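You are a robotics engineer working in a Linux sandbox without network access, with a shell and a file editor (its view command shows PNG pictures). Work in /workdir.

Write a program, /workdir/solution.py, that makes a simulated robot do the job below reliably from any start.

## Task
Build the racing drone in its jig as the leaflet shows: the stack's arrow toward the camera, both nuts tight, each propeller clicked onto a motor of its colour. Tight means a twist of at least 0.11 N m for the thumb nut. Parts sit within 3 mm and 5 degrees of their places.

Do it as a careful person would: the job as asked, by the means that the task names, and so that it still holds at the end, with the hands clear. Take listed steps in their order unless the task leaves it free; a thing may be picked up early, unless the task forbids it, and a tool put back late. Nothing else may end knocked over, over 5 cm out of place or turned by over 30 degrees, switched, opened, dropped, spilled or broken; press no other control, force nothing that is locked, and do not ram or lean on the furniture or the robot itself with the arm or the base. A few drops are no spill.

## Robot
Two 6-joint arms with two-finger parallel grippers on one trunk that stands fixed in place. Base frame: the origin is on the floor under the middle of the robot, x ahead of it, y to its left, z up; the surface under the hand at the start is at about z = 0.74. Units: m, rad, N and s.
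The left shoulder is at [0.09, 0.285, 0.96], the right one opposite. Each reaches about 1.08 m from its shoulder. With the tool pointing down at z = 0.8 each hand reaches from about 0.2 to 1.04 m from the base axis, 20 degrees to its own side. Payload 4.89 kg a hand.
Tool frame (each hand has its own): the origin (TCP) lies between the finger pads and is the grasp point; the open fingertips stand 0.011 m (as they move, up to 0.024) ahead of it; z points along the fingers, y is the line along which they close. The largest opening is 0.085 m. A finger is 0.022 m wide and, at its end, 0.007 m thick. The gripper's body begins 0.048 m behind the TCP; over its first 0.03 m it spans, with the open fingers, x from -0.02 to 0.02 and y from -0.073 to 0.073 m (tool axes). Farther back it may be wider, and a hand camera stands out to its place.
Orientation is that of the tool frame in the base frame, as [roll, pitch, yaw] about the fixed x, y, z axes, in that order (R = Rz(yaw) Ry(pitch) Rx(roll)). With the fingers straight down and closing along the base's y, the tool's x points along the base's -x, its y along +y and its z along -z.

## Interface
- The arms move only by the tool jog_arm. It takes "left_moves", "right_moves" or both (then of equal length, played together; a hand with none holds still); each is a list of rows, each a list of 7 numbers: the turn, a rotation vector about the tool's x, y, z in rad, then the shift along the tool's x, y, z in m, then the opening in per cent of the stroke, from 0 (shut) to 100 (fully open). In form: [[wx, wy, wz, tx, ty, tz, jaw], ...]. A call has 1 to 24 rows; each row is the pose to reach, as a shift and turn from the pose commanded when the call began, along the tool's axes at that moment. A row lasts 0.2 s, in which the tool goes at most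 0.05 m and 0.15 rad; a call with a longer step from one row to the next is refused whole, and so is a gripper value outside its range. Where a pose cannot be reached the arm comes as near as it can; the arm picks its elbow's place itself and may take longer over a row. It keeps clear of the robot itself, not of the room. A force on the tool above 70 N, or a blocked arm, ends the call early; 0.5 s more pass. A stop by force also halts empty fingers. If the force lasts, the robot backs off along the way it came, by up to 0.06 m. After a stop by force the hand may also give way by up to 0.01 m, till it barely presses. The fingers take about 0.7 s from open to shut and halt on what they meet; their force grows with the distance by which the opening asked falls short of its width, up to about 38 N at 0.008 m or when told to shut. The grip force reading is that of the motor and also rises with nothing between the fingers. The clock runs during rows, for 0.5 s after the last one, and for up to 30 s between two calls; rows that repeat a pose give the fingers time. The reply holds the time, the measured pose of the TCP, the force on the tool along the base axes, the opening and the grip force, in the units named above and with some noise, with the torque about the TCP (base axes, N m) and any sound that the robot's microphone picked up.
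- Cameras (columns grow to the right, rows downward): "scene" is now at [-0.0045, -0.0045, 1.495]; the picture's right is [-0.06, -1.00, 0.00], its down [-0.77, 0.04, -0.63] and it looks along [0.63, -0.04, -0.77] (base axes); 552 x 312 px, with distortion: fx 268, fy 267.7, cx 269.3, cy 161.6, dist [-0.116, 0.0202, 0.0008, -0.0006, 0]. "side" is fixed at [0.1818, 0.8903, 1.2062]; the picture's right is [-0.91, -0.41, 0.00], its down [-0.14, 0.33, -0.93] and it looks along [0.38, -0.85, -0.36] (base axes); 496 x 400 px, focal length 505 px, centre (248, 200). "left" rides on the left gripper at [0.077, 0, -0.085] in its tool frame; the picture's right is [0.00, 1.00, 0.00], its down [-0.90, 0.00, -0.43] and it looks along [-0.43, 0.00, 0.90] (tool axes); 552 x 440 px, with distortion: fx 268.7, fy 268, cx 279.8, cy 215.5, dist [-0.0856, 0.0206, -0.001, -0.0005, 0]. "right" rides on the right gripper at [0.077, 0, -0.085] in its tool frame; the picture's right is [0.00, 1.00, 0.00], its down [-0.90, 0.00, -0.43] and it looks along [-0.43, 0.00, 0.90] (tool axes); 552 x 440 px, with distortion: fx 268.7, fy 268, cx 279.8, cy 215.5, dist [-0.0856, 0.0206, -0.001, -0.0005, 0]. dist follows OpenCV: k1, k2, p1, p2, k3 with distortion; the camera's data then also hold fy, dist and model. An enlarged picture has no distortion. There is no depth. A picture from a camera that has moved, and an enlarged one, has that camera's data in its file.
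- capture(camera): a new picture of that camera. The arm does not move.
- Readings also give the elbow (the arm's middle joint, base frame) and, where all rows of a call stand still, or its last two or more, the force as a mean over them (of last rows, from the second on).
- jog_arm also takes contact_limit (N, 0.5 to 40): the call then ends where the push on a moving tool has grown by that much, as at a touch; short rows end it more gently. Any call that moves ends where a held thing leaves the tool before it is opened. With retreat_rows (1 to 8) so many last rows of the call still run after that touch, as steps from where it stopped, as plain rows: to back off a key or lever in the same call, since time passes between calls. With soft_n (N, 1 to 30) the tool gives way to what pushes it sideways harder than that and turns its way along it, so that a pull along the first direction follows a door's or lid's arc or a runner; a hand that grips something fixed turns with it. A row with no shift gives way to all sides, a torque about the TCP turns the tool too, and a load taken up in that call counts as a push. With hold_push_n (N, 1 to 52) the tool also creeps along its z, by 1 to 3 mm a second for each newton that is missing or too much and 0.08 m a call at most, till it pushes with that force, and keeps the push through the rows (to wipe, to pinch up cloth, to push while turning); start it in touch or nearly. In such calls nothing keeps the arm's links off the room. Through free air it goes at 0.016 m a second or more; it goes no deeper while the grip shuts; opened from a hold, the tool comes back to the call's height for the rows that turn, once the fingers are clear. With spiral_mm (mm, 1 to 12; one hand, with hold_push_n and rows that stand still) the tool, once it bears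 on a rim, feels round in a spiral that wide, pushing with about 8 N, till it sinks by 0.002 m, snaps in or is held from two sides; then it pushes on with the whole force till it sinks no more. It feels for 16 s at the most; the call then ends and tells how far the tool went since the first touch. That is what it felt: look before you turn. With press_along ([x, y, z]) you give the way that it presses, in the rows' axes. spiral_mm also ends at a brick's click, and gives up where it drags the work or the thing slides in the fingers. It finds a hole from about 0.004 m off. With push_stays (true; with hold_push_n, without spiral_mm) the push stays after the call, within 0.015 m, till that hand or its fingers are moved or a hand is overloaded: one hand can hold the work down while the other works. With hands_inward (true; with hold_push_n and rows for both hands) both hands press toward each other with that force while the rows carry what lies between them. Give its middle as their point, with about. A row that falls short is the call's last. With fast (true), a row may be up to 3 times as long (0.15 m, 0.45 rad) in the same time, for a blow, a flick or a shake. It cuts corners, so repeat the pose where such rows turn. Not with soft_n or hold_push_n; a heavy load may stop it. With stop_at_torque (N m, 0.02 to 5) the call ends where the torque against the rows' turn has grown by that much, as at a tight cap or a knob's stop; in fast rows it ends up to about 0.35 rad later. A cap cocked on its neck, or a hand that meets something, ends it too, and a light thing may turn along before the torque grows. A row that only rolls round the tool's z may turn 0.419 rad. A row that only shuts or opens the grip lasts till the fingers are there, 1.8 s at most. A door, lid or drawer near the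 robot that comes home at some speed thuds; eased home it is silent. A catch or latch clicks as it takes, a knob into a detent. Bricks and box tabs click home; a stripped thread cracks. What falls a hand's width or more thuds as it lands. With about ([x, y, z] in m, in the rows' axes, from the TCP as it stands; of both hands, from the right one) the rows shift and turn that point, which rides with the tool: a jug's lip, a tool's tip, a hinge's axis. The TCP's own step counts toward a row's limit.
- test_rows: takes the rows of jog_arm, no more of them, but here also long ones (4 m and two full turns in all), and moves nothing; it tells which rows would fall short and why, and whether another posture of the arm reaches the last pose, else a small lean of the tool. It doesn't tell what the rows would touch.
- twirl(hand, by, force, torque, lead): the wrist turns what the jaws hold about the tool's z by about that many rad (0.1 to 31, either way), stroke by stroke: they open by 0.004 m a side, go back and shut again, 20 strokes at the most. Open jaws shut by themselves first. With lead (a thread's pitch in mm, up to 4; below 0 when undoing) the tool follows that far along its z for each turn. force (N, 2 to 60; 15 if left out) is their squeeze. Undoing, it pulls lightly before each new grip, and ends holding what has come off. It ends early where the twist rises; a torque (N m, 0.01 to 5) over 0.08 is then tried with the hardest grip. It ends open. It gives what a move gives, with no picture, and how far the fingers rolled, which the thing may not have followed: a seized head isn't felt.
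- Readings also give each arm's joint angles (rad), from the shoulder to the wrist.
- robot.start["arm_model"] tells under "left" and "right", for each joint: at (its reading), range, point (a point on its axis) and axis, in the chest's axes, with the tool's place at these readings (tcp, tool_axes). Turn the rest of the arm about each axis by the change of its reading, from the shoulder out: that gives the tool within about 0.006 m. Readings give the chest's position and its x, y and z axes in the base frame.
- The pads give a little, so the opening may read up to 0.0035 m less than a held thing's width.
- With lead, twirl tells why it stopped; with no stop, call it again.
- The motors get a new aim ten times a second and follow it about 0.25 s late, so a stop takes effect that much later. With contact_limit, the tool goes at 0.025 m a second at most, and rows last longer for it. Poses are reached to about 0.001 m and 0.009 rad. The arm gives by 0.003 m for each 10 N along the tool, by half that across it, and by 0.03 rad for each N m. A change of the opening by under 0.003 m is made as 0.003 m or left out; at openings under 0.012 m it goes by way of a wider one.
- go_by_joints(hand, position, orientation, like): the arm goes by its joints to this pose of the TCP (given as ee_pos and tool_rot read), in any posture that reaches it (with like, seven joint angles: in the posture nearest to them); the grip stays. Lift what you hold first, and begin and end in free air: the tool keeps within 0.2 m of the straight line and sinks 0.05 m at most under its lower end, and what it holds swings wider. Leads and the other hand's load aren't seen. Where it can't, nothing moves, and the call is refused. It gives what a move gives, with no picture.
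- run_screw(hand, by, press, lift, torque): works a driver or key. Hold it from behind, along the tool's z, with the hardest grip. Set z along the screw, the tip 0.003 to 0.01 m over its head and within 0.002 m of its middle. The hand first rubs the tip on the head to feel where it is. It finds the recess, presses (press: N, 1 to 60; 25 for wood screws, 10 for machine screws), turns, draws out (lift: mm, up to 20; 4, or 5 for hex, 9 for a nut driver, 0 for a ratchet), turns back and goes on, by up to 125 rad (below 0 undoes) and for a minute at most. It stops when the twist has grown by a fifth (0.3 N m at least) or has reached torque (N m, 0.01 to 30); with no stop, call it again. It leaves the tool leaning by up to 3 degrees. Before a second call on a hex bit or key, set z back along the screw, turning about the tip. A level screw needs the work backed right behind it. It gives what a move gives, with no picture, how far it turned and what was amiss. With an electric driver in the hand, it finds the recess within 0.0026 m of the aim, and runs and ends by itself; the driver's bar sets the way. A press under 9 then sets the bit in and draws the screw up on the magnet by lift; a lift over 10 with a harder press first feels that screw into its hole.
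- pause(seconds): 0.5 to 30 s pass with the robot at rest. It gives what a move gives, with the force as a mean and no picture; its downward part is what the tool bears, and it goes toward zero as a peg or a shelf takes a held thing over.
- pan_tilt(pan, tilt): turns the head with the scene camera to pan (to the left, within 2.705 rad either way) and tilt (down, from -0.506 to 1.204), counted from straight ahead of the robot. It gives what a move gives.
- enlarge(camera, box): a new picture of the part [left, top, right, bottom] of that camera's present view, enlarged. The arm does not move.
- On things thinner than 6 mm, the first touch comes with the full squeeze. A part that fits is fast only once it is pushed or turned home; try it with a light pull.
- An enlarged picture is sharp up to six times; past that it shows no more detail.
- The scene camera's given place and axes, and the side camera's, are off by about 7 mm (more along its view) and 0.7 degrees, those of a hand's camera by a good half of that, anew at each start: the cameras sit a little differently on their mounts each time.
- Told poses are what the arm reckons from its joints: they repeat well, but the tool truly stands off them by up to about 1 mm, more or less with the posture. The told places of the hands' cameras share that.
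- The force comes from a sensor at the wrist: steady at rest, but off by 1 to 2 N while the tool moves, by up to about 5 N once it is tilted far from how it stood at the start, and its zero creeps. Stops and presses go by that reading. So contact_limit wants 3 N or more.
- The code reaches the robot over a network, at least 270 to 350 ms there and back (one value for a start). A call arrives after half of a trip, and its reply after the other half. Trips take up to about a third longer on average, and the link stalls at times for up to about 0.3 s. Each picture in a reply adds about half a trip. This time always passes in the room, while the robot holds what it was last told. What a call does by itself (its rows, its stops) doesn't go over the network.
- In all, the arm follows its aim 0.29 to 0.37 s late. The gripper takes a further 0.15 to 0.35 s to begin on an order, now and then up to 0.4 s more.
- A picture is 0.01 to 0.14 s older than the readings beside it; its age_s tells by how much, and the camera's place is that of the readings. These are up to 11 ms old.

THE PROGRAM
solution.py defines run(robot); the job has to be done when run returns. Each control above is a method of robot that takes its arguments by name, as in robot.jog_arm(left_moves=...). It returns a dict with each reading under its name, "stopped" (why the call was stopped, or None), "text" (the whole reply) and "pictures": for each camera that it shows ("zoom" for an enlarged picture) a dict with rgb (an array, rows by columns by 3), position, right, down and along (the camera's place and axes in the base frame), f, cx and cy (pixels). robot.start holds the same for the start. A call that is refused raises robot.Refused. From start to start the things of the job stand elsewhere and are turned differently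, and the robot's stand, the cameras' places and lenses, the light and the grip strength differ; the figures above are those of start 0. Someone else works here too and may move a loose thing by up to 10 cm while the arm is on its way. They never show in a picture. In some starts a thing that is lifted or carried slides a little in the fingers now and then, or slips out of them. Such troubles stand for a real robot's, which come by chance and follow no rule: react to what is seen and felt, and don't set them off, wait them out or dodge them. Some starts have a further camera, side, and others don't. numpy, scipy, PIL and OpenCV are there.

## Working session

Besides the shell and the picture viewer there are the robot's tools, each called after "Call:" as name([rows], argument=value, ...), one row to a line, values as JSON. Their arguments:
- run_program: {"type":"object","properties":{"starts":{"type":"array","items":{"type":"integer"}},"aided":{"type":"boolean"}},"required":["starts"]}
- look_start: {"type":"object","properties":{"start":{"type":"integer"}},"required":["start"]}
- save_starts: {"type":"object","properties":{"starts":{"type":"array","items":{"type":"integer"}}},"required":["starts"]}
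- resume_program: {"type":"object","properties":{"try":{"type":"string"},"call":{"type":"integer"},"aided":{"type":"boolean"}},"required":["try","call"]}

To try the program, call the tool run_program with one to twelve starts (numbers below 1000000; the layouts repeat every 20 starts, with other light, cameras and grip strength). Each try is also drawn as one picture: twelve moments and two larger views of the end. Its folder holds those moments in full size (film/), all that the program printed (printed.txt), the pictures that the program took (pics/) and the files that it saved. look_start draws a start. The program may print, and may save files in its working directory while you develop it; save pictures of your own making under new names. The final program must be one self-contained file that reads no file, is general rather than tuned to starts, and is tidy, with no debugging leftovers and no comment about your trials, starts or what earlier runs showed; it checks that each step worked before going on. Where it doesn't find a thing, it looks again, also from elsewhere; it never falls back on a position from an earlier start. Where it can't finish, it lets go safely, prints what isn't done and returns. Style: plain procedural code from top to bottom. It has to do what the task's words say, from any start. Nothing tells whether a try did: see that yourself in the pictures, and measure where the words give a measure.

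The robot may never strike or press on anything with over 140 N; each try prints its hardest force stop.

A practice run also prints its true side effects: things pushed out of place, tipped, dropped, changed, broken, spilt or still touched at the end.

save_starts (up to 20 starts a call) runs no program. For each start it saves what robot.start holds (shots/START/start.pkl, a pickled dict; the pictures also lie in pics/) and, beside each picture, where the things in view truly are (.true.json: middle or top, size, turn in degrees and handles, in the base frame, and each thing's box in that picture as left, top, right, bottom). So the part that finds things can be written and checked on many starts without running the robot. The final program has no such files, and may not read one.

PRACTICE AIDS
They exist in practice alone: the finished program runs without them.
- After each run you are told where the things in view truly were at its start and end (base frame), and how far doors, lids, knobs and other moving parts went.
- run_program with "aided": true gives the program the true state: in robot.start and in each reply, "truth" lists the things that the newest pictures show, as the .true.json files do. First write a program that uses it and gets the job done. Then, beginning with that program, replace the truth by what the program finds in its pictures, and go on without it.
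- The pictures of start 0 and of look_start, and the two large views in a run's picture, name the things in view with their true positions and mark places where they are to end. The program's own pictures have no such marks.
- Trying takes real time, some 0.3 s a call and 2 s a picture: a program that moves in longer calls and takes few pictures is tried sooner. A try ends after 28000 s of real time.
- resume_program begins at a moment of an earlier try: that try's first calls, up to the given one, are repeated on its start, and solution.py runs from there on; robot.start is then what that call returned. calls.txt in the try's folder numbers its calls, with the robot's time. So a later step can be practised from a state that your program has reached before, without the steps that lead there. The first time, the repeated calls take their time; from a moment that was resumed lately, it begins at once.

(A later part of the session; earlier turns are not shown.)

View /tmp/m1.png

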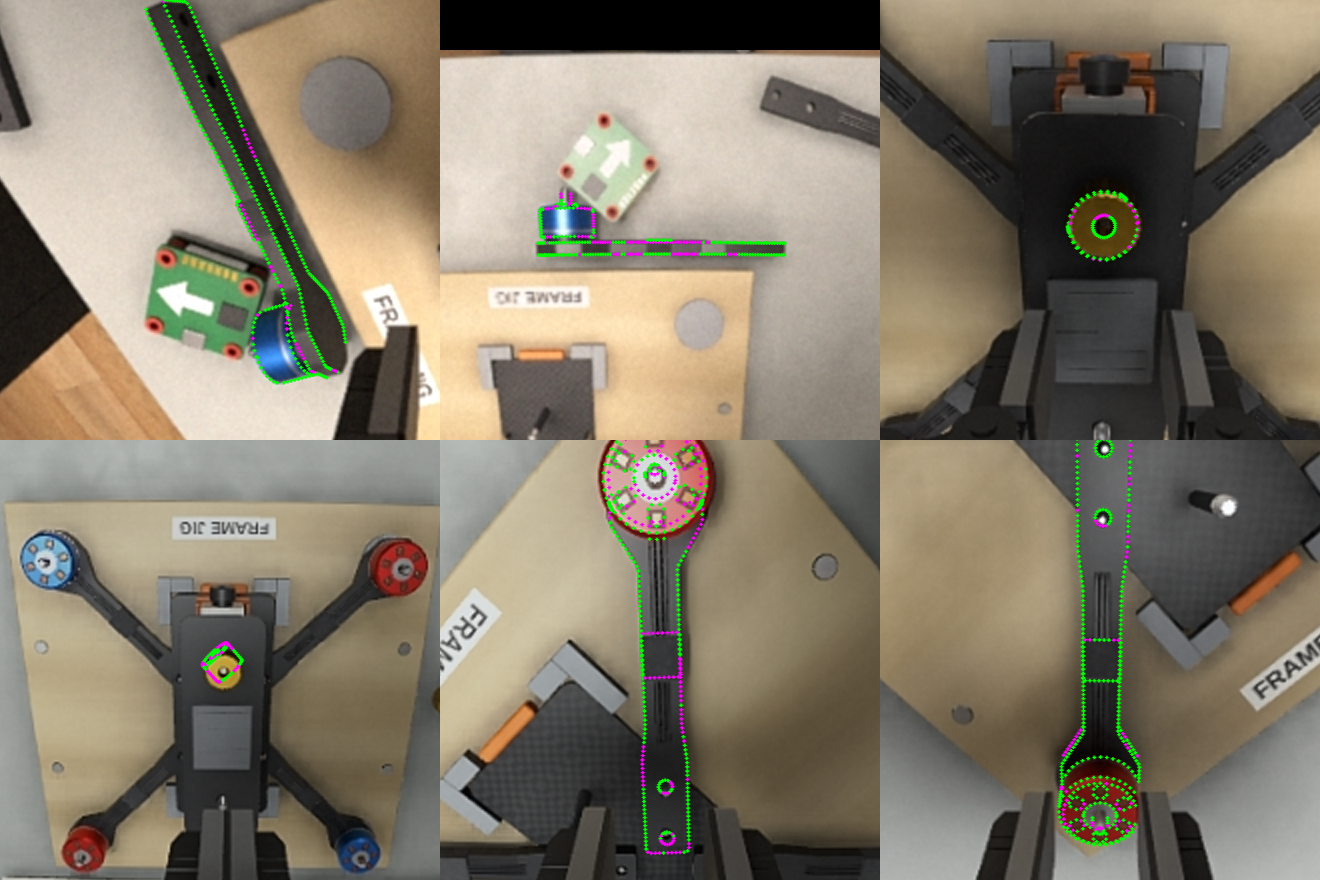

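```bash
cd /workdir/dev; ls -la; wc -l *.py; cat geo.py
```

```text
total 260
drwxr-xr-x 2 agent agent  4096 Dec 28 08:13 .
drwxr-xr-x 7 agent agent  4096 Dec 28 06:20 ..
-rw-r--r-- 1 agent agent  2318 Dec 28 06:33 ba.py
-rw-r--r-- 1 agent agent   978 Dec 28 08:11 build.py
-rw-r--r-- 1 agent agent   367 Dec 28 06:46 data.py
-rw-r--r-- 1 agent agent   714 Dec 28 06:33 dbg.py
-rw-r--r-- 1 agent agent  1394 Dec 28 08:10 dump.py
-rw-r--r-- 1 agent agent   980 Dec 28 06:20 e1.py
-rw-r--r-- 1 agent agent  2044 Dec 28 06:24 e2.py
-rw-r--r-- 1 agent agent  1577 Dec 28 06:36 e3.py
-rw-r--r-- 1 agent agent   572 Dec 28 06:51 e4.py
-rw-r--r-- 1 agent agent 12994 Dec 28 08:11 geo.py
-rw-r--r-- 1 agent agent 22411 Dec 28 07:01 job.py
-rw-r--r-- 1 agent agent 22411 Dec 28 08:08 job_old.py
-rwxr-xr-x 1 agent agent   256 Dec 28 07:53 lg.sh
-rw-r--r-- 1 agent agent  2746 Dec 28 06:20 lib0.py
-rw-r--r-- 1 agent agent   820 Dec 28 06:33 m1.py
-rw-r--r-- 1 agent agent   702 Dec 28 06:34 m2.py
-rw-r--r-- 1 agent agent  1776 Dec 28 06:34 m3.py
-rw-r--r-- 1 agent agent  1193 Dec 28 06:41 m4.py
-rw-r--r-- 1 agent agent   493 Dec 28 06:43 m5.py
-rw-r--r-- 1 agent agent   317 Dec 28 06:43 m6.py
-rw-r--r-- 1 agent agent  1881 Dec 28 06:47 m7.py
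-rw-r--r-- 1 agent agent  1891 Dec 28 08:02 m8.py
-rw-r--r-- 1 agent agent  2464 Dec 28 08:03 m9.py
-rw-r--r-- 1 agent agent   839 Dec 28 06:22 mont.py
-rw-r--r-- 1 agent agent 11173 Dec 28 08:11 motion.py
-rw-r--r-- 1 agent agent 11850 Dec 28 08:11 parts.py
-rw-r--r-- 1 agent agent   291 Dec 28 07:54 pics.py
-rw-r--r-- 1 agent agent  5488 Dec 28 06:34 pm.py
-rw-r--r-- 1 agent agent   732 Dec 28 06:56 rp.py
-rw-r--r-- 1 agent agent  6777 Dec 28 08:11 seek.py
-rw-r--r-- 1 agent agent  5938 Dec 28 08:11 setup.py
-rw-r--r-- 1 agent agent   382 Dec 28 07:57 show.py
-rw-r--r-- 1 agent agent   523 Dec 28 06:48 t1.py
-rw-r--r-- 1 agent agent   690 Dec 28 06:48 t2.py
-rw-r--r-- 1 agent agent   972 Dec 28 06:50 t3.py
-rw-r--r-- 1 agent agent  1161 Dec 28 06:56 t4.py
-rw-r--r-- 1 agent agent  2353 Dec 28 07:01 t5.py
-rw-r--r-- 1 agent agent  1745 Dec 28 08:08 t6.py
-rw-r--r-- 1 agent agent   563 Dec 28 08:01 t7.py
-rw-r--r-- 1 agent agent  1187 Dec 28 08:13 t8.py
-rw-r--r-- 1 agent agent  4801 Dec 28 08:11 vision.py
-rw-r--r-- 1 agent agent  1545 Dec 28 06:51 wrap.py
    44 ba.py
    14 build.py
     8 data.py
    17 dbg.py
    26 dump.py
    21 e1.py
    40 e2.py
    36 e3.py
    12 e4.py
   309 geo.py
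   439 job.py
   439 job_old.py
    52 lib0.py
    18 m1.py
    17 m2.py
    27 m3.py
    24 m4.py
     9 m5.py
     8 m6.py
    35 m7.py
    33 m8.py
    47 m9.py
    16 mont.py
   253 motion.py
   228 parts.py
     6 pics.py
    92 pm.py
    20 rp.py
   125 seek.py
   121 setup.py
    10 show.py
    12 t1.py
    15 t2.py
    17 t3.py
    22 t4.py
    37 t5.py
    32 t6.py
    13 t7.py
    20 t8.py
    84 vision.py
    33 wrap.py
  2831 total
import cv2
import numpy as np
from scipy.spatial.transform import Rotation

MM = 0.001
UP = (0, 0, 1)


# ---------------------------------------------------------------- poses (4 x 4 matrices)

def shift(x=0.0, y=0.0, z=0.0):
    T = np.eye(4)
    T[:3, 3] = x, y, z
    return T


def twist(v):
    """Pose from a rotation vector v[:3] and a shift v[3:]."""
    T = shift(*v[3:])
    T[:3, :3] = cv2.Rodrigues(np.array(v[:3], float))[0]
    return T


def untwist(T):
    return np.r_[Rotation.from_matrix(T[:3, :3]).as_rotvec(), T[:3, 3]]


def turn(x=0.0, y=0.0, z=0.0):
    return twist([x, y, z, 0, 0, 0])


def flat(x, y, z, yaw):
    return shift(x, y, z) @ turn(z=yaw)


def turned(T, angles):
    return [T @ turn(z=angle) for angle in angles]


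def at_height(T, z):
    return shift(z=z - T[2, 3]) @ T


def inv(T):
    return np.linalg.inv(T)


def apply(T, points):
    return np.asarray(points, float) @ T[:3, :3].T + T[:3, 3]


def wrap(angle):
    return (angle + np.pi) % (2 * np.pi) - np.pi


def yaw_of(T):
    return np.arctan2(T[1, 0] - T[0, 1], T[0, 0] + T[1, 1])


def tilt_of(T):
    return np.arccos(np.clip(T[2, 2], -1, 1))


# ---------------------------------------------------------------- wire models (drawn in mm)

def new_model():
    return {"edges": [], "rods": [], "solids": [], "spots": []}


def ring(x, y, r, n=24):
    a = (np.arange(n) + 0.5) * 2 * np.pi / n
    return np.c_[x + r * np.cos(a), y + r * np.sin(a)]


def rectangle(x0, x1, y0, y1, r=0.0):
    corners = [(x1 - r, y1 - r), (x0 + r, y1 - r), (x0 + r, y0 + r), (x1 - r, y0 + r)]
    if r == 0:
        return np.array(corners, float)
    return np.array([(x + r * np.cos(a), y + r * np.sin(a)) for k, (x, y) in enumerate(corners)
                     for a in (k + np.linspace(0, 1, 5)) * np.pi / 2])


def add_line(model, a, b, face1, face2, step):
    """Sample points of a straight edge; it shows where one of its two faces does."""
    a, b = np.array(a, float), np.array(b, float)
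    length = np.linalg.norm(b - a)
    n = max(1, round(length / step))
    for s in (np.arange(n) + 0.5) / n:
        model["edges"].append(np.r_[(a + s * (b - a)) * MM, (b - a) / length, face1, face2])


def sides_of(outline):
    for a, b in zip(outline, np.roll(outline, -1, axis=0)):
        out = np.array([b[1] - a[1], a[0] - b[0], 0.0])
        yield a, b, out / np.linalg.norm(out)


def add_mark(model, outline, z, step=1.5):
    """An outline on a top face: a print or the rim of a hole."""
    for a, b, _ in sides_of(outline):
        add_line(model, [*a, z], [*b, z], UP, UP, step)


def add_solid(model, outline, z0, z1):
    """A convex prism that hides what lies behind it."""
    planes = [[*out, out[:2] @ a * MM] for a, _, out in sides_of(outline)]
    model["solids"].append(np.array(planes + [[0, 0, 1, z1 * MM], [0, 0, -1, -z0 * MM]]))


def add_prism(model, outline, z0, z1, step=1.5, foot=True, solid=True):
    for a, b, out in sides_of(outline):
        add_line(model, [*a, z1], [*b, z1], UP, out, step)
        if foot:
            add_line(model, [*a, z0], [*b, z0], (0, 0, -1), out, step)
    if solid:
        add_solid(model, outline, z0, z1)


def add_rod(model, x, y, r, z0, z1, step=1.5):
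    """The two flanks of an upright cylinder."""
    n = max(1, round((z1 - z0) / step))
    for s in (np.arange(n) + 0.5) / n:
        model["rods"].append(np.array([x, y, z0 + s * (z1 - z0), r]) * MM)


def add_cylinder(model, x, y, r, z0, z1, n=32, foot=True):
    add_prism(model, ring(x, y, r, n), z0, z1, 9, foot, False)
    add_rod(model, x, y, r, z0, z1)
    add_solid(model, ring(x, y, r, 10), z0, z1)


def add_pin(model, x, y, r, z0, z1, tip, cone):
    add_rod(model, x, y, r, z0, z1 - cone)
    add_mark(model, ring(x, y, tip, 10), z1, 9)
    add_solid(model, ring(x, y, r, 8), z0, z1 - cone)


def add_spots(model, colour, points, z):
    """A group of points that all show one colour."""
    model["spots"].append((colour, np.array([(x, y, z) for x, y in points]) * MM))


def finish(model):
    return {**model, "edges": np.reshape(model["edges"], (-1, 12)), "rods": np.reshape(model["rods"], (-1, 4))}


# ---------------------------------------------------------------- pictures

def project(view, points):
    c = apply(inv(view["T"]), points)
    x, y = c[..., 0] / np.maximum(c[..., 2], 1e-3), c[..., 1] / np.maximum(c[..., 2], 1e-3)
    k1, k2, p1, p2 = view["dist"][:4]
    r2 = np.minimum(x * x + y * y, 4.0)
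    k = 1 + k1 * r2 + k2 * r2 * r2
    u = x * k + 2 * p1 * x * y + p2 * (r2 + 2 * x * x)
    v = y * k + 2 * p2 * x * y + p1 * (r2 + 2 * y * y)
    return np.stack([view["K"][0, 0] * u + view["K"][0, 2], view["K"][1, 1] * v + view["K"][1, 2]], -1)


def on_plane(view, pixels, z):
    """Where the rays through these pixels meet the level z."""
    xy = cv2.undistortPoints(np.array(pixels, float).reshape(-1, 1, 2), view["K"], view["dist"]).reshape(-1, 2)
    rays = np.c_[xy, np.ones(len(xy))] @ view["T"][:3, :3].T
    eye = view["T"][:3, 3]
    return eye + rays * ((z - eye[2]) / np.minimum(rays[:, 2], -1e-3))[:, None]


def hidden(eye, points, solids, margin):
    """Which points lie behind one of the convex solids, each grown by margin."""
    gone = np.zeros(len(points), bool)
    for planes in solids:
        room = planes[:, 3] + margin - planes[:, :3] @ eye
        rate = (points - eye) @ planes[:, :3].T
        t = room / np.where(np.abs(rate) < 1e-12, 1e-12, rate)
        enter = np.where(rate < -1e-12, t, 0).max(1)
        leave = np.where(rate < -1e-12, 1, t).min(1)
        gone |= np.maximum(enter, 0) < np.minimum(leave, 1)
    return gone


def visible_edges(model, T, view, blockers=(), most=5000):
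    """Points and directions, in the model's frame, of its edges that this view can see."""
    eye = apply(inv(T), view["T"][:3, 3])
    edges, rods = model["edges"], model["rods"]
    sight = eye - edges[:, :3]
    sight /= np.linalg.norm(sight, axis=1, keepdims=True)
    edges = edges[np.maximum((sight * edges[:, 6:9]).sum(1), (sight * edges[:, 9:]).sum(1)) > 0.12]
    points, along = [edges[:, :3]], [edges[:, 3:6]]
    sight = eye - rods[:, :3]
    reach = np.linalg.norm(sight[:, :2], axis=1)
    aslant = reach > np.maximum(0.15 * np.abs(sight[:, 2]), 1.5 * rods[:, 3])
    for side in (-1, 1):
        a = np.arctan2(sight[aslant, 1], sight[aslant, 0]) + side * np.arccos(rods[aslant, 3] / reach[aslant])
        points.append(rods[aslant, :3] + rods[aslant, 3:] * np.c_[np.cos(a), np.sin(a), 0 * a])
        along.append(np.tile([0.0, 0.0, 1.0], (len(a), 1)))
    stride = max(1, sum(map(len, points)) // most)
    points, along = np.vstack(points)[::stride], np.vstack(along)[::stride]
    world = apply(T, points)
    pixels = project(view, world)
    keep = ((pixels > 4) & (pixels < np.array(view["rgb"].shape[1::-1]) - 5)).all(1)
    keep &= ~hidden(eye, points, model["solids"], -0.2 * MM)
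    for solids, place in list(blockers) + view["blockers"]:
        back = inv(place)
        keep &= ~hidden(apply(back, view["T"][:3, 3]), apply(back, world), solids, 0.3 * MM)
    return points[keep], along[keep]


def edge_pixels(view, T, points, along):
    """The edges in the picture: their pixels and unit normals."""
    pixels = project(view, apply(T, points))
    d = project(view, apply(T, points + along * 0.1 * MM)) - pixels
    return pixels, np.c_[-d[:, 1], d[:, 0]] / (np.linalg.norm(d, axis=1, keepdims=True) + 1e-9)


def edge_steps(view, pixels, normals, reach):
    """Colour steps across each edge within reach pixels: their offsets and strengths (0 where none)."""
    s = np.arange(-reach - 1.5, reach + 1.6, 0.5)
    profile = 0
    for aside in (-1.0, 0.0, 1.0):
        at = pixels[:, None] + normals[:, None] * s[None, :, None] + aside * normals[:, None, ::-1] * (1, -1)
        profile = profile + cv2.remap(view["image"], at.astype(np.float32), None, cv2.INTER_LINEAR,
                                      borderMode=cv2.BORDER_REPLICATE) / 3
    step = np.sqrt(((profile[:, 4:] - profile[:, :-4]) ** 2).mean(2))
    before, here, after = step[:, :-2], step[:, 1:-1], step[:, 2:]
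    peak = (here >= before) & (here > after)
    offset = s[3:-3] + 0.25 * (before - after) / np.minimum(before - 2 * here + after, -1e-6) * peak
    return offset, np.where(peak, here, 0)


def match_edges(view, pixels, normals, spread):
    """For each edge point the likeliest colour step: its offset and a weight from 0 to 1."""
    offset, strength = edge_steps(view, pixels, normals, np.ceil(2.5 * spread))
    clear = strength ** 2 / (strength ** 2 + view["grain"] ** 2) * (strength > 0.5 * view["grain"])
    liking = clear * (strength / (strength.max(1, keepdims=True) + 1e-6)) ** 0.7 * np.exp(-0.5 * (offset / spread) ** 2)
    best = np.arange(len(pixels)), liking.argmax(1)
    return offset[best], clear[best]


def make_view(picture, fix=np.eye(4), blockers=()):
    told = shift(*picture["position"])
    told[:3, :3] = Rotation.from_matrix(np.c_[picture["right"], picture["down"], picture["along"]]).as_matrix()
    K = np.array([[picture["f"], 0, picture["cx"] - 0.5], [0, picture.get("fy", picture["f"]), picture["cy"] - 0.5], [0, 0, 1]])
    image = cv2.GaussianBlur(255 * (picture["rgb"].astype(np.float32) / 255) ** 0.65, (0, 0), 0.6)
    grain = 4 + 3 * np.median(np.abs(image[:, 2:] - image[:, :-2]))
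    return {"rgb": picture["rgb"], "image": image, "grain": grain, "told": told, "T": told @ fix, "K": K,
            "dist": np.array(picture.get("dist", np.zeros(5)), float), "blockers": list(blockers)}


def slope_maps(view, blur):
    """Gradient direction (as a doubled angle) and saturating strength of the picture at this blur."""
    image = cv2.GaussianBlur(view["image"], (0, 0), blur)
    gx, gy = cv2.Sobel(image, -1, 1, 0) / 4, cv2.Sobel(image, -1, 0, 1) / 4
    c, s, power = (gx * gx - gy * gy).mean(2), (2 * gx * gy).mean(2), (gx * gx + gy * gy).mean(2)
    size = np.sqrt(power) + 1e-6
    gain = size / (size + 2.5 * view["grain"] / (1 + blur)) / (power + 1e-6)
    return c * gain, s * gain


def search(model, starts, views, reach, step, blockers=(), keep=1):
    """Slide each start pose over a level grid; returns the poses whose edges agree best with the views."""
    scales = [view["K"][0, 0] / np.linalg.norm(starts[0][:3, 3] - view["T"][:3, 3]) for view in views]
    maps = [slope_maps(view, max(0.5, 0.45 * step * scale)) for view, scale in zip(views, scales)]
    axis = np.arange(-round(reach / step), round(reach / step) + 1) * step
    grid = np.array([(x, y, 0) for x in axis for y in axis])
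    found = []
    for T in starts:
        total, count = np.zeros(len(grid)), 10
        for view, (cos2, sin2) in zip(views, maps):
            points, along = visible_edges(model, T, view, blockers, 250)
            if len(points):
                _, n = edge_pixels(view, T, points, along)
                at = project(view, apply(T, points)[None] + grid[:, None]).astype(np.float32)
                agree = (cv2.remap(cos2, at, None, cv2.INTER_LINEAR) * (n[:, 0] ** 2 - n[:, 1] ** 2)
                         + cv2.remap(sin2, at, None, cv2.INTER_LINEAR) * 2 * n[:, 0] * n[:, 1])
                total, count = total + np.maximum(agree, -0.1).sum(1), count + len(points)
        found.append((total.max() / count, shift(*grid[total.argmax()]) @ T))
    return [T for _, T in sorted(found, key=lambda item: -item[0])[:keep]]


def refine(model, T, views, slack, spreads=(3, 2, 1.4, 1, 1), blockers=()):
    """Fit the model's pose to the edges in the views.

    slack is how far the pose may plausibly differ from T (rad and m, in the model's axes).
    Returns the pose and the share of its visible edges that were found.
    """
    prior = T
    stiff = np.diag(1 / np.array(slack, float) ** 2)
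    nudges = [twist(v) for v in np.eye(6) * 1e-5]
    share = 0.0
    for spread in spreads:
        seen = [(view, *visible_edges(model, T, view, blockers)) for view in views]
        seen = [item for item in seen if len(item[1])]
        count = sum(len(item[1]) for item in seen)
        if count < 12:
            return T, 0.0
        for _ in range(3):
            H, g, hits = stiff.copy(), -stiff @ untwist(inv(prior) @ T), 0.0
            for view, points, along in seen:
                pixels, normals = edge_pixels(view, T, points, along)
                unit = max(1, 0.25 * MM * view["K"][0, 0] / np.linalg.norm(apply(T, points[0]) - view["T"][:3, 3]))
                offset, clear = match_edges(view, pixels, normals, spread * unit)
                J = np.stack([((project(view, apply(T @ d, points)) - pixels) * normals).sum(1) for d in nudges], 1) / 1e-5
                weight = clear / (1 + (offset / (0.7 * spread * unit)) ** 2) ** 2 / (spread * unit) ** 2
                H += J.T @ (J * weight[:, None])
                g += J.T @ (weight * offset)
                hits += ((np.abs(offset) < unit) & (clear > 0.4)).sum()
            T = T @ twist(np.linalg.solve(H, g))
            share = hits / count
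    return T, share
```

```bash
cd /workdir/dev; cat parts.py vision.py
```

```text
from geo import *
# ---------------------------------------------------------------- the things (z = 0 is the underside)

CORNERS = [(1, 1), (-1, 1), (-1, -1), (1, -1)]
DIAGONAL = np.sqrt(0.5)


def jig_model():
    """Here z = 0 is the board's top, and the drone's nose points along -x."""
    m = new_model()
    add_prism(m, rectangle(-119.1, 119.1, -119.1, 119.1), -12, 0, 6, foot=False)
    add_mark(m, rectangle(-111.6, -100.4, -28, 28), 0.1, 3)
    for sx, sy in CORNERS:
        add_cylinder(m, sx * 90.5, sy * 90.5, 14, 0, 3)
        add_mark(m, ring(sx * 40, sy * 108, 4.1, 12), 0.2, 9)
        bracket = np.array([(52, 36.9), (52, 29.45), (69.4, 29.45), (69.4, 17.15), (76.9, 17.15), (76.9, 36.9)])
        add_prism(m, (bracket * (sx, sy) - (3, 0))[::sx * sy], 0, 5.8, 2, solid=False)
        for xs, ys in (((52, 76.9), (29.45, 36.9)), ((69.4, 76.9), (17.15, 36.9))):
            add_solid(m, rectangle(*sorted(np.multiply(xs, sx) - 3), *sorted(np.multiply(ys, sy))), 0, 5.8)
    add_spots(m, "wood", [(x, y) for x in (-100, -50, 0, 50, 100) for y in (-105, -55, 55, 105) if abs(x * y) < 9000], 0)
    add_spots(m, "not wood", [(x, y) for x in (-50, -25, 0, 25, 45) for y in (-15, 15)], 3)
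    add_spots(m, "not wood", [p for s in (-135, 135) for t in (-90, -30, 30, 90) for p in ((s, t), (t, s))], 0)
    return finish(m)


def bottom_model():
    m = new_model()
    add_prism(m, rectangle(-72, 66, -29, 29, 5), 0, 2.9, 2)
    add_solid(m, rectangle(-77, -72, -13, 13), 0, 6)
    for x in (-40, 40):
        add_pin(m, x, 0, 2.4, 5, 49, 1.6, 1.5)
    for sx, sy in CORNERS:
        for radius, height in ((16, 8.7), (35, 15)):
            add_pin(m, sx * DIAGONAL * radius, sy * DIAGONAL * radius, 2, 2.9, height, 0.86, 2)
    return finish(m)


def arm_model(colour):
    """x runs from the drone's middle out to the motor."""
    m = new_model()
    half = [(10.5, 6.5), (11.5, 7.5), (44, 7.5), (56, 6), (106, 6), (119, 14), (134, 14), (144, 5)]
    add_prism(m, np.array([(x, -y) for x, y in half] + half[::-1]), 0, 6, solid=False)
    add_solid(m, rectangle(10.5, 120, -6, 6), 0, 6)
    add_solid(m, rectangle(10.5, 48, -7.5, 7.5), 0, 6)
    add_solid(m, ring(128, 0, 14, 8), 0, 9)
    add_prism(m, rectangle(72.2, 86.2, -6.1, 6.1), 0, 7, foot=False)
    for x in (16, 35):
        add_mark(m, ring(x, 0, 2.4, 16), 6, 9)
    add_cylinder(m, 128, 0, 14, 8.9, 22.45, 40)
    add_mark(m, ring(128, 0, 12.5, 40), 23.9, 9)
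    for k in range(6):
        add_mark(m, rectangle(6.85, 11.3, -2.15, 2.15) @ turn(z=k * np.pi / 3)[:2, :2] + (128, 0), 24, 2.2)
    add_cylinder(m, 128, 0, 5.6, 23.9, 25, 20, foot=False)
    add_pin(m, 128, 0, 2.5, 25, 33, 1.35, 2)
    add_spots(m, colour, ring(128, 0, 11, 8), 21)
    add_spots(m, "dark", [(x, 0) for x in range(16, 100, 11)], 6)
    add_spots(m, "not dark", [(x, y) for x in (20, 45, 70) for y in (-16, 16)] + [(0, 0)], 6)
    return finish(m)


def mid_model():
    m = new_model()
    add_prism(m, rectangle(-72, 65.95, -28.95, 28.95, 4.8), 0, 2.8, 2)
    for x in (-40, 40):
        add_cylinder(m, x, 0, 5.5, 2.8, 28.9, 24)
        add_mark(m, ring(x, 0, 2.9, 16), 28.9, 9)
    for sx, sy in CORNERS:
        add_mark(m, ring(sx * DIAGONAL * 35, sy * DIAGONAL * 35, 3, 12), 2.8, 9)
        add_pin(m, sx * 15.25, sy * 15.25, 1.5, 2.8, 18.9, 0.64, 2)
    add_mark(m, rectangle(-69.15, -50.1, -11.45, 11.45), 2.8)
    for a, b, z in (((-68.5, -14.05), (-50, -14.05), 13.8), ((-68.5, 14.05), (-50, 14.05), 13.8),
                    ((-47.4, -14), (-47.4, 14), 13.8), ((-71.5, -14), (-71.5, 14), 7.5)):
        add_line(m, (*a, z), (*b, z), UP, UP, 1.5)
    for *wall, z in ((-69, -50, -14, -11.8, 12), (-69, -50, 11.8, 14, 12), (-49.7, -47.5, -14, 14, 12),
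                     (-71.5, -69.5, -14, 14, 7)):
        add_solid(m, rectangle(*wall), 2.8, z)
    add_spots(m, "purple", [*ring(-40, 0, 4, 4), *ring(40, 0, 4, 4)], 27)
    add_spots(m, "orange", [(x, y) for x in (-67, -59, -51) for y in (-13, 13)] + [(-49, 0)], 11)
    add_spots(m, "dark", [(x, y) for x in (-35, 0, 30, 58) for y in (-22, 22)], 3)
    return finish(m)


def stack_model():
    """The arrow points along -x."""
    m = new_model()
    board = rectangle(-19.5, 19.5, -19.5, 19.5, 2.9)
    add_prism(m, board, 8.5, 10.1)
    add_prism(m, board, 0.2, 1.6, foot=False)
    add_solid(m, rectangle(-16, 16, -16, 16), 0, 9)
    for sx, sy in CORNERS:
        add_cylinder(m, sx * 15.25, sy * 15.25, 3.45, 10.1, 11.6, 16, foot=False)
        add_mark(m, ring(sx * 15.25, sy * 15.25, 1.9, 12), 11.6, 9)
    half = [(-6.95, 8.12), (-6.95, 3.04), (4.05, 3.04)]
    add_mark(m, np.array([(-17.12, 0)] + [(x, -y) for x, y in half] + half[::-1]), 10.1)
    add_prism(m, rectangle(7.2, 17, -5, 5), 10.1, 11.25, foot=False)
    add_spots(m, "green", [(x, y) for x in (-15, 0, 7, 15) for y in (-9, 9)], 10)
    add_spots(m, "white", [(-12, 0), (-9, -2), (-9, 2), (-4, 0), (1, 0)], 10)
    return finish(m)


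def camera_model():
    """The lens points along -x."""
    m = new_model()
    add_prism(m, rectangle(-9, 9, -11, 11), 0, 22, foot=False)
    add_solid(m, rectangle(-18, -9, -5, 5), 9, 19)
    for sx, sy in CORNERS:
        add_line(m, [sx * 9, sy * 11, 0], [sx * 9, sy * 11, 22], (sx, 0, 0), (0, sy, 0), 1.5)
    for x, facing in ((-12.1, 1), (-18, -1)):
        for a, b, out in sides_of(ring(0, 14, 7, 24)):
            add_line(m, [x, *a], [x, *b], (facing, 0, 0), (0, out[0], out[1]), 9)
    add_spots(m, "white", [(x, y) for x in (-6, 0, 6) for y in (-8, 0, 8)], 22)
    add_spots(m, "dark", [(-15.5, y) for y in (-4, 0, 4)], 18)
    add_spots(m, "not white", [(x, y) for x in (-13, 14) for y in (-8, 8)] + [(0, -16), (0, 16)], 22)
    return finish(m)


def top_model():
    m = new_model()
    add_prism(m, rectangle(-66, 66, -21.9, 21.9, 6.6), 0, 2.4, 2)
    add_prism(m, rectangle(-18.9, 18.9, -15.9, 15.9), 2.4, 4.4, 2, foot=False)
    for x in (-40, 40):
        add_mark(m, ring(x, 0, 3, 16), 2.4, 9)
    add_spots(m, "dark", [(x, y) for x in (-60, -45, -28, 28, 45, 60) for y in (-16, 16)], 2)
    add_spots(m, "not dark", [(x, y) for x in (-58, -20, 20, 58) for y in (-29, 29)] + [(-74, 0), (74, 0)], 2)
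    return finish(m)


def nut_model():
    m = new_model()
    add_cylinder(m, 0, 0, 8.85, 0, 11.4, 32)
    add_mark(m, ring(0, 0, 8.45, 32), 12, 9)
    add_mark(m, ring(0, 0, 2.85, 32), 12, 9)
    add_solid(m, ring(0, 0, 8.35, 10), 11, 12)
    add_spots(m, "gold", ring(0, 0, 6, 8), 10)
    add_spots(m, "not gold", ring(0, 0, 17, 8), 6)
    return finish(m)


def propeller_model(colour):
    """The blades lie along x; red and blue ones are twisted opposite ways."""
    m = new_model()
    add_cylinder(m, 0, 0, 7.3, 0, 10, 40, foot=False)
    add_mark(m, ring(0, 0, 2.8, 20), 10, 9)
    stations = [(9, 2.9, 0.7), (14, 3.9, 1.6), (20, 5.1, 1.9), (28, 6.7, 2.2), (36, 7.1, 2.4), (44, 6.6, 1.9),
                (52, 5.3, 1.4), (58, 4, 1), (62, 2, 0.5)]
    pitch = 1 if colour == "red" else -1
    for side, rim in CORNERS:
        points = [(side * r, side * rim * pitch * chord, 5.3 + rim * rise) for r, chord, rise in stations]
            add_line(m, a, b, UP, UP, 4)
    add_solid(m, np.array([(-63, 0), (-40, -4), (40, -4), (63, 0), (40, 4), (-40, 4)]), 4.5, 6)
    add_spots(m, colour, [(side * r, 0) for side in (-1, 1) for r in (6, 18, 30, 42, 54)], 5)
    add_spots(m, "not " + colour, [(x, y) for x in (-35, 0, 35) for y in (-15, 15)] + [(-71, 0), (71, 0)], 5)
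    return finish(m)


def leaflet_model():
    """A board that leans back along x from the middle of its foot."""
    m = new_model()
    up, face = np.array([0.454, 0, 0.891]), np.array([-0.891, 0, 0.454])
    for height in (0, 95, 182, 297):
        add_line(m, height * up - (0, 210, 0), height * up + (0, 210, 0), face, face, 8 if height in (0, 297) else 30)
    for y in (-210, 210):
        add_line(m, (0, y, 0), 297 * up + (0, y, 0), face, face, 6)
    add_solid(m, rectangle(0, 193, -210, 210), 0, 266)
    m["solids"][0] = np.vstack([m["solids"][0], [*face, 0]])
    return finish(m)


JIG, BOTTOM, LEAFLET = jig_model(), bottom_model(), leaflet_model()
MODELS = {"red arm": arm_model("red"), "blue arm": arm_model("blue"), "mid plate": mid_model(), "stack": stack_model(),
          "camera": camera_model(), "top plate": top_model(), "nut": nut_model(),
          "red propeller": propeller_model("red"), "blue propeller": propeller_model("blue")}

# How each sort of part is handled, in mm and degrees of its own frame.
#   core: the middle of its most telling piece       lies: the turns about x and y at which it can lie fallen over
#   width: between the fingers                       tip: the fingertips' height on it
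#   spots: where along x it can be taken             turns: the hand's yaws on it
#   pinches: grips for standing it up, as (place, turn of the closing line from y, width, depth)
#   copies: how many yaws of it fit its seat         holes: what has to line up
#   entry: how far over its seat it meets its pins   rest: how far over its seat it stops until it is fastened
#   sight: where in the tool's frame its seat shows past it          crown: where a fingertip can press it
HANDLING = {
    "arm": dict(core=(128, 0, 16), lies=((90, 0), (-90, 0), (140, 0), (-140, 0)), width=12, tip=1, spots=(85, 91, 96),
                turns=(0, 180), pinches=(((128, 0, 19), (0, 0, 90), 28, 5), ((95, 0, 3), (90, 0, 0), 6, 1)),
                copies=1, holes=((16, 0), (35, 0)), entry=12.1, rest=0, sight=(55, 28), crown=(60, 0, 6)),
    "mid plate": dict(core=(0, 0, 2), lies=(), width=58, tip=-3.5, spots=(0, -5, 5), turns=(0, 180), pinches=(),
                      copies=1, holes=((-40, 0), (40, 0)), entry=40.1, rest=0, sight=(60, 58), crown=(0, 0, 2.8)),
    "stack": dict(core=(0, 0, 8), lies=(), width=39, tip=1.5, spots=(0, -4, 4), turns=(0, 180), pinches=(),
                  copies=1, holes=((-15, -15), (15, 15)), entry=16.1, rest=0, sight=(55, 10), crown=(0, 0, 11)),
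    "camera": dict(core=(0, 0, 11), lies=((90, 0), (-90, 0), (0, 90), (0, -90), (180, 0)), width=22, tip=13,
                   spots=(-3,), turns=(0, 180), pinches=(((0, 0, 11), (0, 0, 0), 22, 2), ((-4.5, 0, 12), (0, 0, 90), 27, 2)),
                   copies=1, holes=((-9, -11), (9, 11)), entry=11, rest=0, sight=(50, 10), crown=(-4, 0, 22)),
    "top plate": dict(core=(0, 0, 2), lies=(), width=44, tip=-3, spots=(0, -10, 10), turns=(0, 180), pinches=(),
                      copies=2, holes=((-40, 0), (40, 0)), entry=11.2, rest=0, sight=(60, 50), crown=(0, 0, 4.4)),
    "nut": dict(core=(0, 0, 6), lies=((90, 0),), width=17.6, tip=5, spots=(0,), turns=range(0, 360, 30),
                pinches=(((0, 0, 6), (0, 0, 90), 17.6, 0),), copies=12, holes=((0, 0),), entry=8.8, rest=7.5,
                sight=(35, 10), crown=(0, 0, 12)),
    "propeller": dict(core=(0, 0, 5), lies=(), width=15, tip=1.5, spots=(0,), turns=(0, 180), pinches=(),
                      copies=2, holes=((0, 0),), entry=8, rest=4, sight=(35, 28), crown=(0, 0, 10)),
}


def new_part(kind, T):
    """T is None while the part's place is not known at all, and sure is False while it is only a guess."""
    sort = kind.removeprefix("red ").removeprefix("blue ")
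    return {"kind": kind, "sort": sort, "model": MODELS[kind], **HANDLING[sort], "T": T, "sure": True, "placed": False}


def core_of(part, T):
    return apply(T, np.multiply(part["core"], MM))


def holes_of(part, T):
    return apply(T, [(x * MM, y * MM, 0) for x, y in part["holes"]])


def outline(part, T):
    return apply(T, part["model"]["edges"][::3, :3])


def alike(part, T):
    """The poses in which the part looks and fits the same as at T."""
    return turned(T, np.arange(part["copies"]) * 2 * np.pi / part["copies"])


def lies_of(part):
    return [turn(*np.radians(lie)) for lie in ((0, 0), *part["lies"])]
from parts import *
# ---------------------------------------------------------------- finding things

HUES = {"red": (2, 16, 0.35), "blue": (213, 25, 0.35), "green": (130, 50, 0.2), "purple": (280, 35, 0.25),
        "orange": (24, 10, 0.55), "gold": (42, 12, 0.55), "wood": (38, 16, 0.2)}
YAWS = np.radians(np.arange(0, 360, 6))


def ramp(x, low, high):
    return np.clip((x - low) / (high - low), 0, 1)


def colour_map(view, colour):
    """How well each pixel shows this colour, from 0 to 1."""
    if colour.startswith("not "):
        return 1 - colour_map(view, colour[4:])
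    if "hsv" not in view:
        image = cv2.GaussianBlur(view["rgb"].astype(np.float32), (0, 0), 0.6) + 1
        high, low = image.max(2), image.min(2)
        greyness = (high - low) / high + (high < 0.8 * np.median(high))
        white = np.median(image[greyness <= np.percentile(greyness, 30)], axis=0)
        gain = white.mean() / white
        view["hsv"] = cv2.split(cv2.cvtColor(image * np.where(image > 250, gain.max(), gain), cv2.COLOR_RGB2HSV))
        small = cv2.resize(np.minimum(view["hsv"][2], 255).astype(np.uint8), None, fx=0.25, fy=0.25)
        view["ground"] = cv2.resize(cv2.medianBlur(small, 31), high.shape[::-1]) + np.float32(1)
    hue, saturation, value = view["hsv"]
    if colour == "dark":
        return ramp(value / np.maximum(view["ground"], 0.7 * np.median(view["ground"])), 0.8, 0.5) * ramp(saturation, 0.6, 0.4)
    if colour == "white":
        return ramp(value / view["ground"], 1.0, 1.15) * ramp(saturation, 0.3, 0.15)
    centre, width, least = HUES[colour]
    return (ramp(np.abs((hue - centre + 180) % 360 - 180), 1.3 * width, 0.7 * width)
            * ramp(saturation, least - 0.1, least + 0.1) * ramp(value * saturation, 8, 20))


def colour_score(model, T, view):
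    """How well the model's spots show their colours at this pose."""
    means = [cv2.remap(colour_map(view, colour), project(view, apply(T, points))[None].astype(np.float32), None,
                       cv2.INTER_LINEAR).mean() for colour, points in model["spots"]]
    return np.prod(np.add(means, 0.05) / 1.05) ** (1 / len(means))


def candidates(model, view, level, area, yaws=YAWS, cell=2 * MM, least=0.45):
    """Level poses within area (x0, x1, y0, y1) at which the model's spots show their colours, best first."""
    rim = int(max(np.linalg.norm(points[:, :2], axis=1).max() for _, points in model["spots"]) / cell) + 2
    xs, ys = [np.arange(low - rim * cell, high + rim * cell, cell) for low, high in (area[:2], area[2:])]
    grid = np.stack(np.meshgrid(xs, ys, 0.0, indexing="ij"), -1)[:, :, 0]
    nx, ny = len(xs) - 2 * rim, len(ys) - 2 * rim
    blur = max(0.3, 0.4 * cell * view["K"][0, 0] / (view["T"][2, 3] - level))
    plans = [cv2.remap(cv2.GaussianBlur(colour_map(view, colour), (0, 0), blur),
                       project(view, grid + (0, 0, level + points[0, 2])).astype(np.float32), None, cv2.INTER_LINEAR)
             for colour, points in model["spots"]]
    best, best_yaw = np.zeros((nx, ny), np.float32), np.zeros((nx, ny))
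    for yaw in yaws:
        score = 1
        for plan, (_, points) in zip(plans, model["spots"]):
            steps = np.round(apply(turn(z=yaw), points)[:, :2] / cell).astype(int) + rim
            score = score * (sum(plan[i:i + nx, j:j + ny] for i, j in steps) / len(steps) + 0.05) / 1.05
        best_yaw[score > best] = yaw
        best = np.maximum(best, score)
    best **= 1 / len(plans)
    found = []
    while len(found) < 6 and best.max() > least:
        i, j = np.unravel_index(best.argmax(), best.shape)
        found.append(flat(xs[i + rim], ys[j + rim], level, best_yaw[i, j]))
        cv2.circle(best, (int(j), int(i)), 10, 0, -1)
    return found


def find(model, view, level, area, yaws=YAWS, cell=2 * MM):
    """The model's likely level poses in one view, as (score, pose) pairs; scores run from 0 to 1."""
    found = []
    for T in candidates(model, view, level, area, yaws, cell):
        if len(visible_edges(model, T, view)[0]) >= 0.6 * len(visible_edges(model, T, {**view, "blockers": []})[0]):
            T = search(model, turned(T, (-0.1, -0.05, 0, 0.05, 0.1)), [view], 3 * cell, cell / 2)[0]
            T, share = refine(model, T, [view], (1e-3, 1e-3, 0.1, 0.01, 0.01, 0.002), (1.5, 1))
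            found.append((np.sqrt(share * colour_score(model, T, view)), T))
    return sorted(found, key=lambda item: -item[0])


def measure(model, starts, views, reach, slack, blockers=()):
    """The best fit to be had near any of these poses: the pose and the share of its edges that were found."""
    near = search(model, starts, views, reach, max(reach / 6, 0.5 * MM), blockers, keep=4)
    return max((refine(model, T, views, slack, blockers=blockers) for T in [starts[0]] + near), key=lambda fit: fit[1])
```

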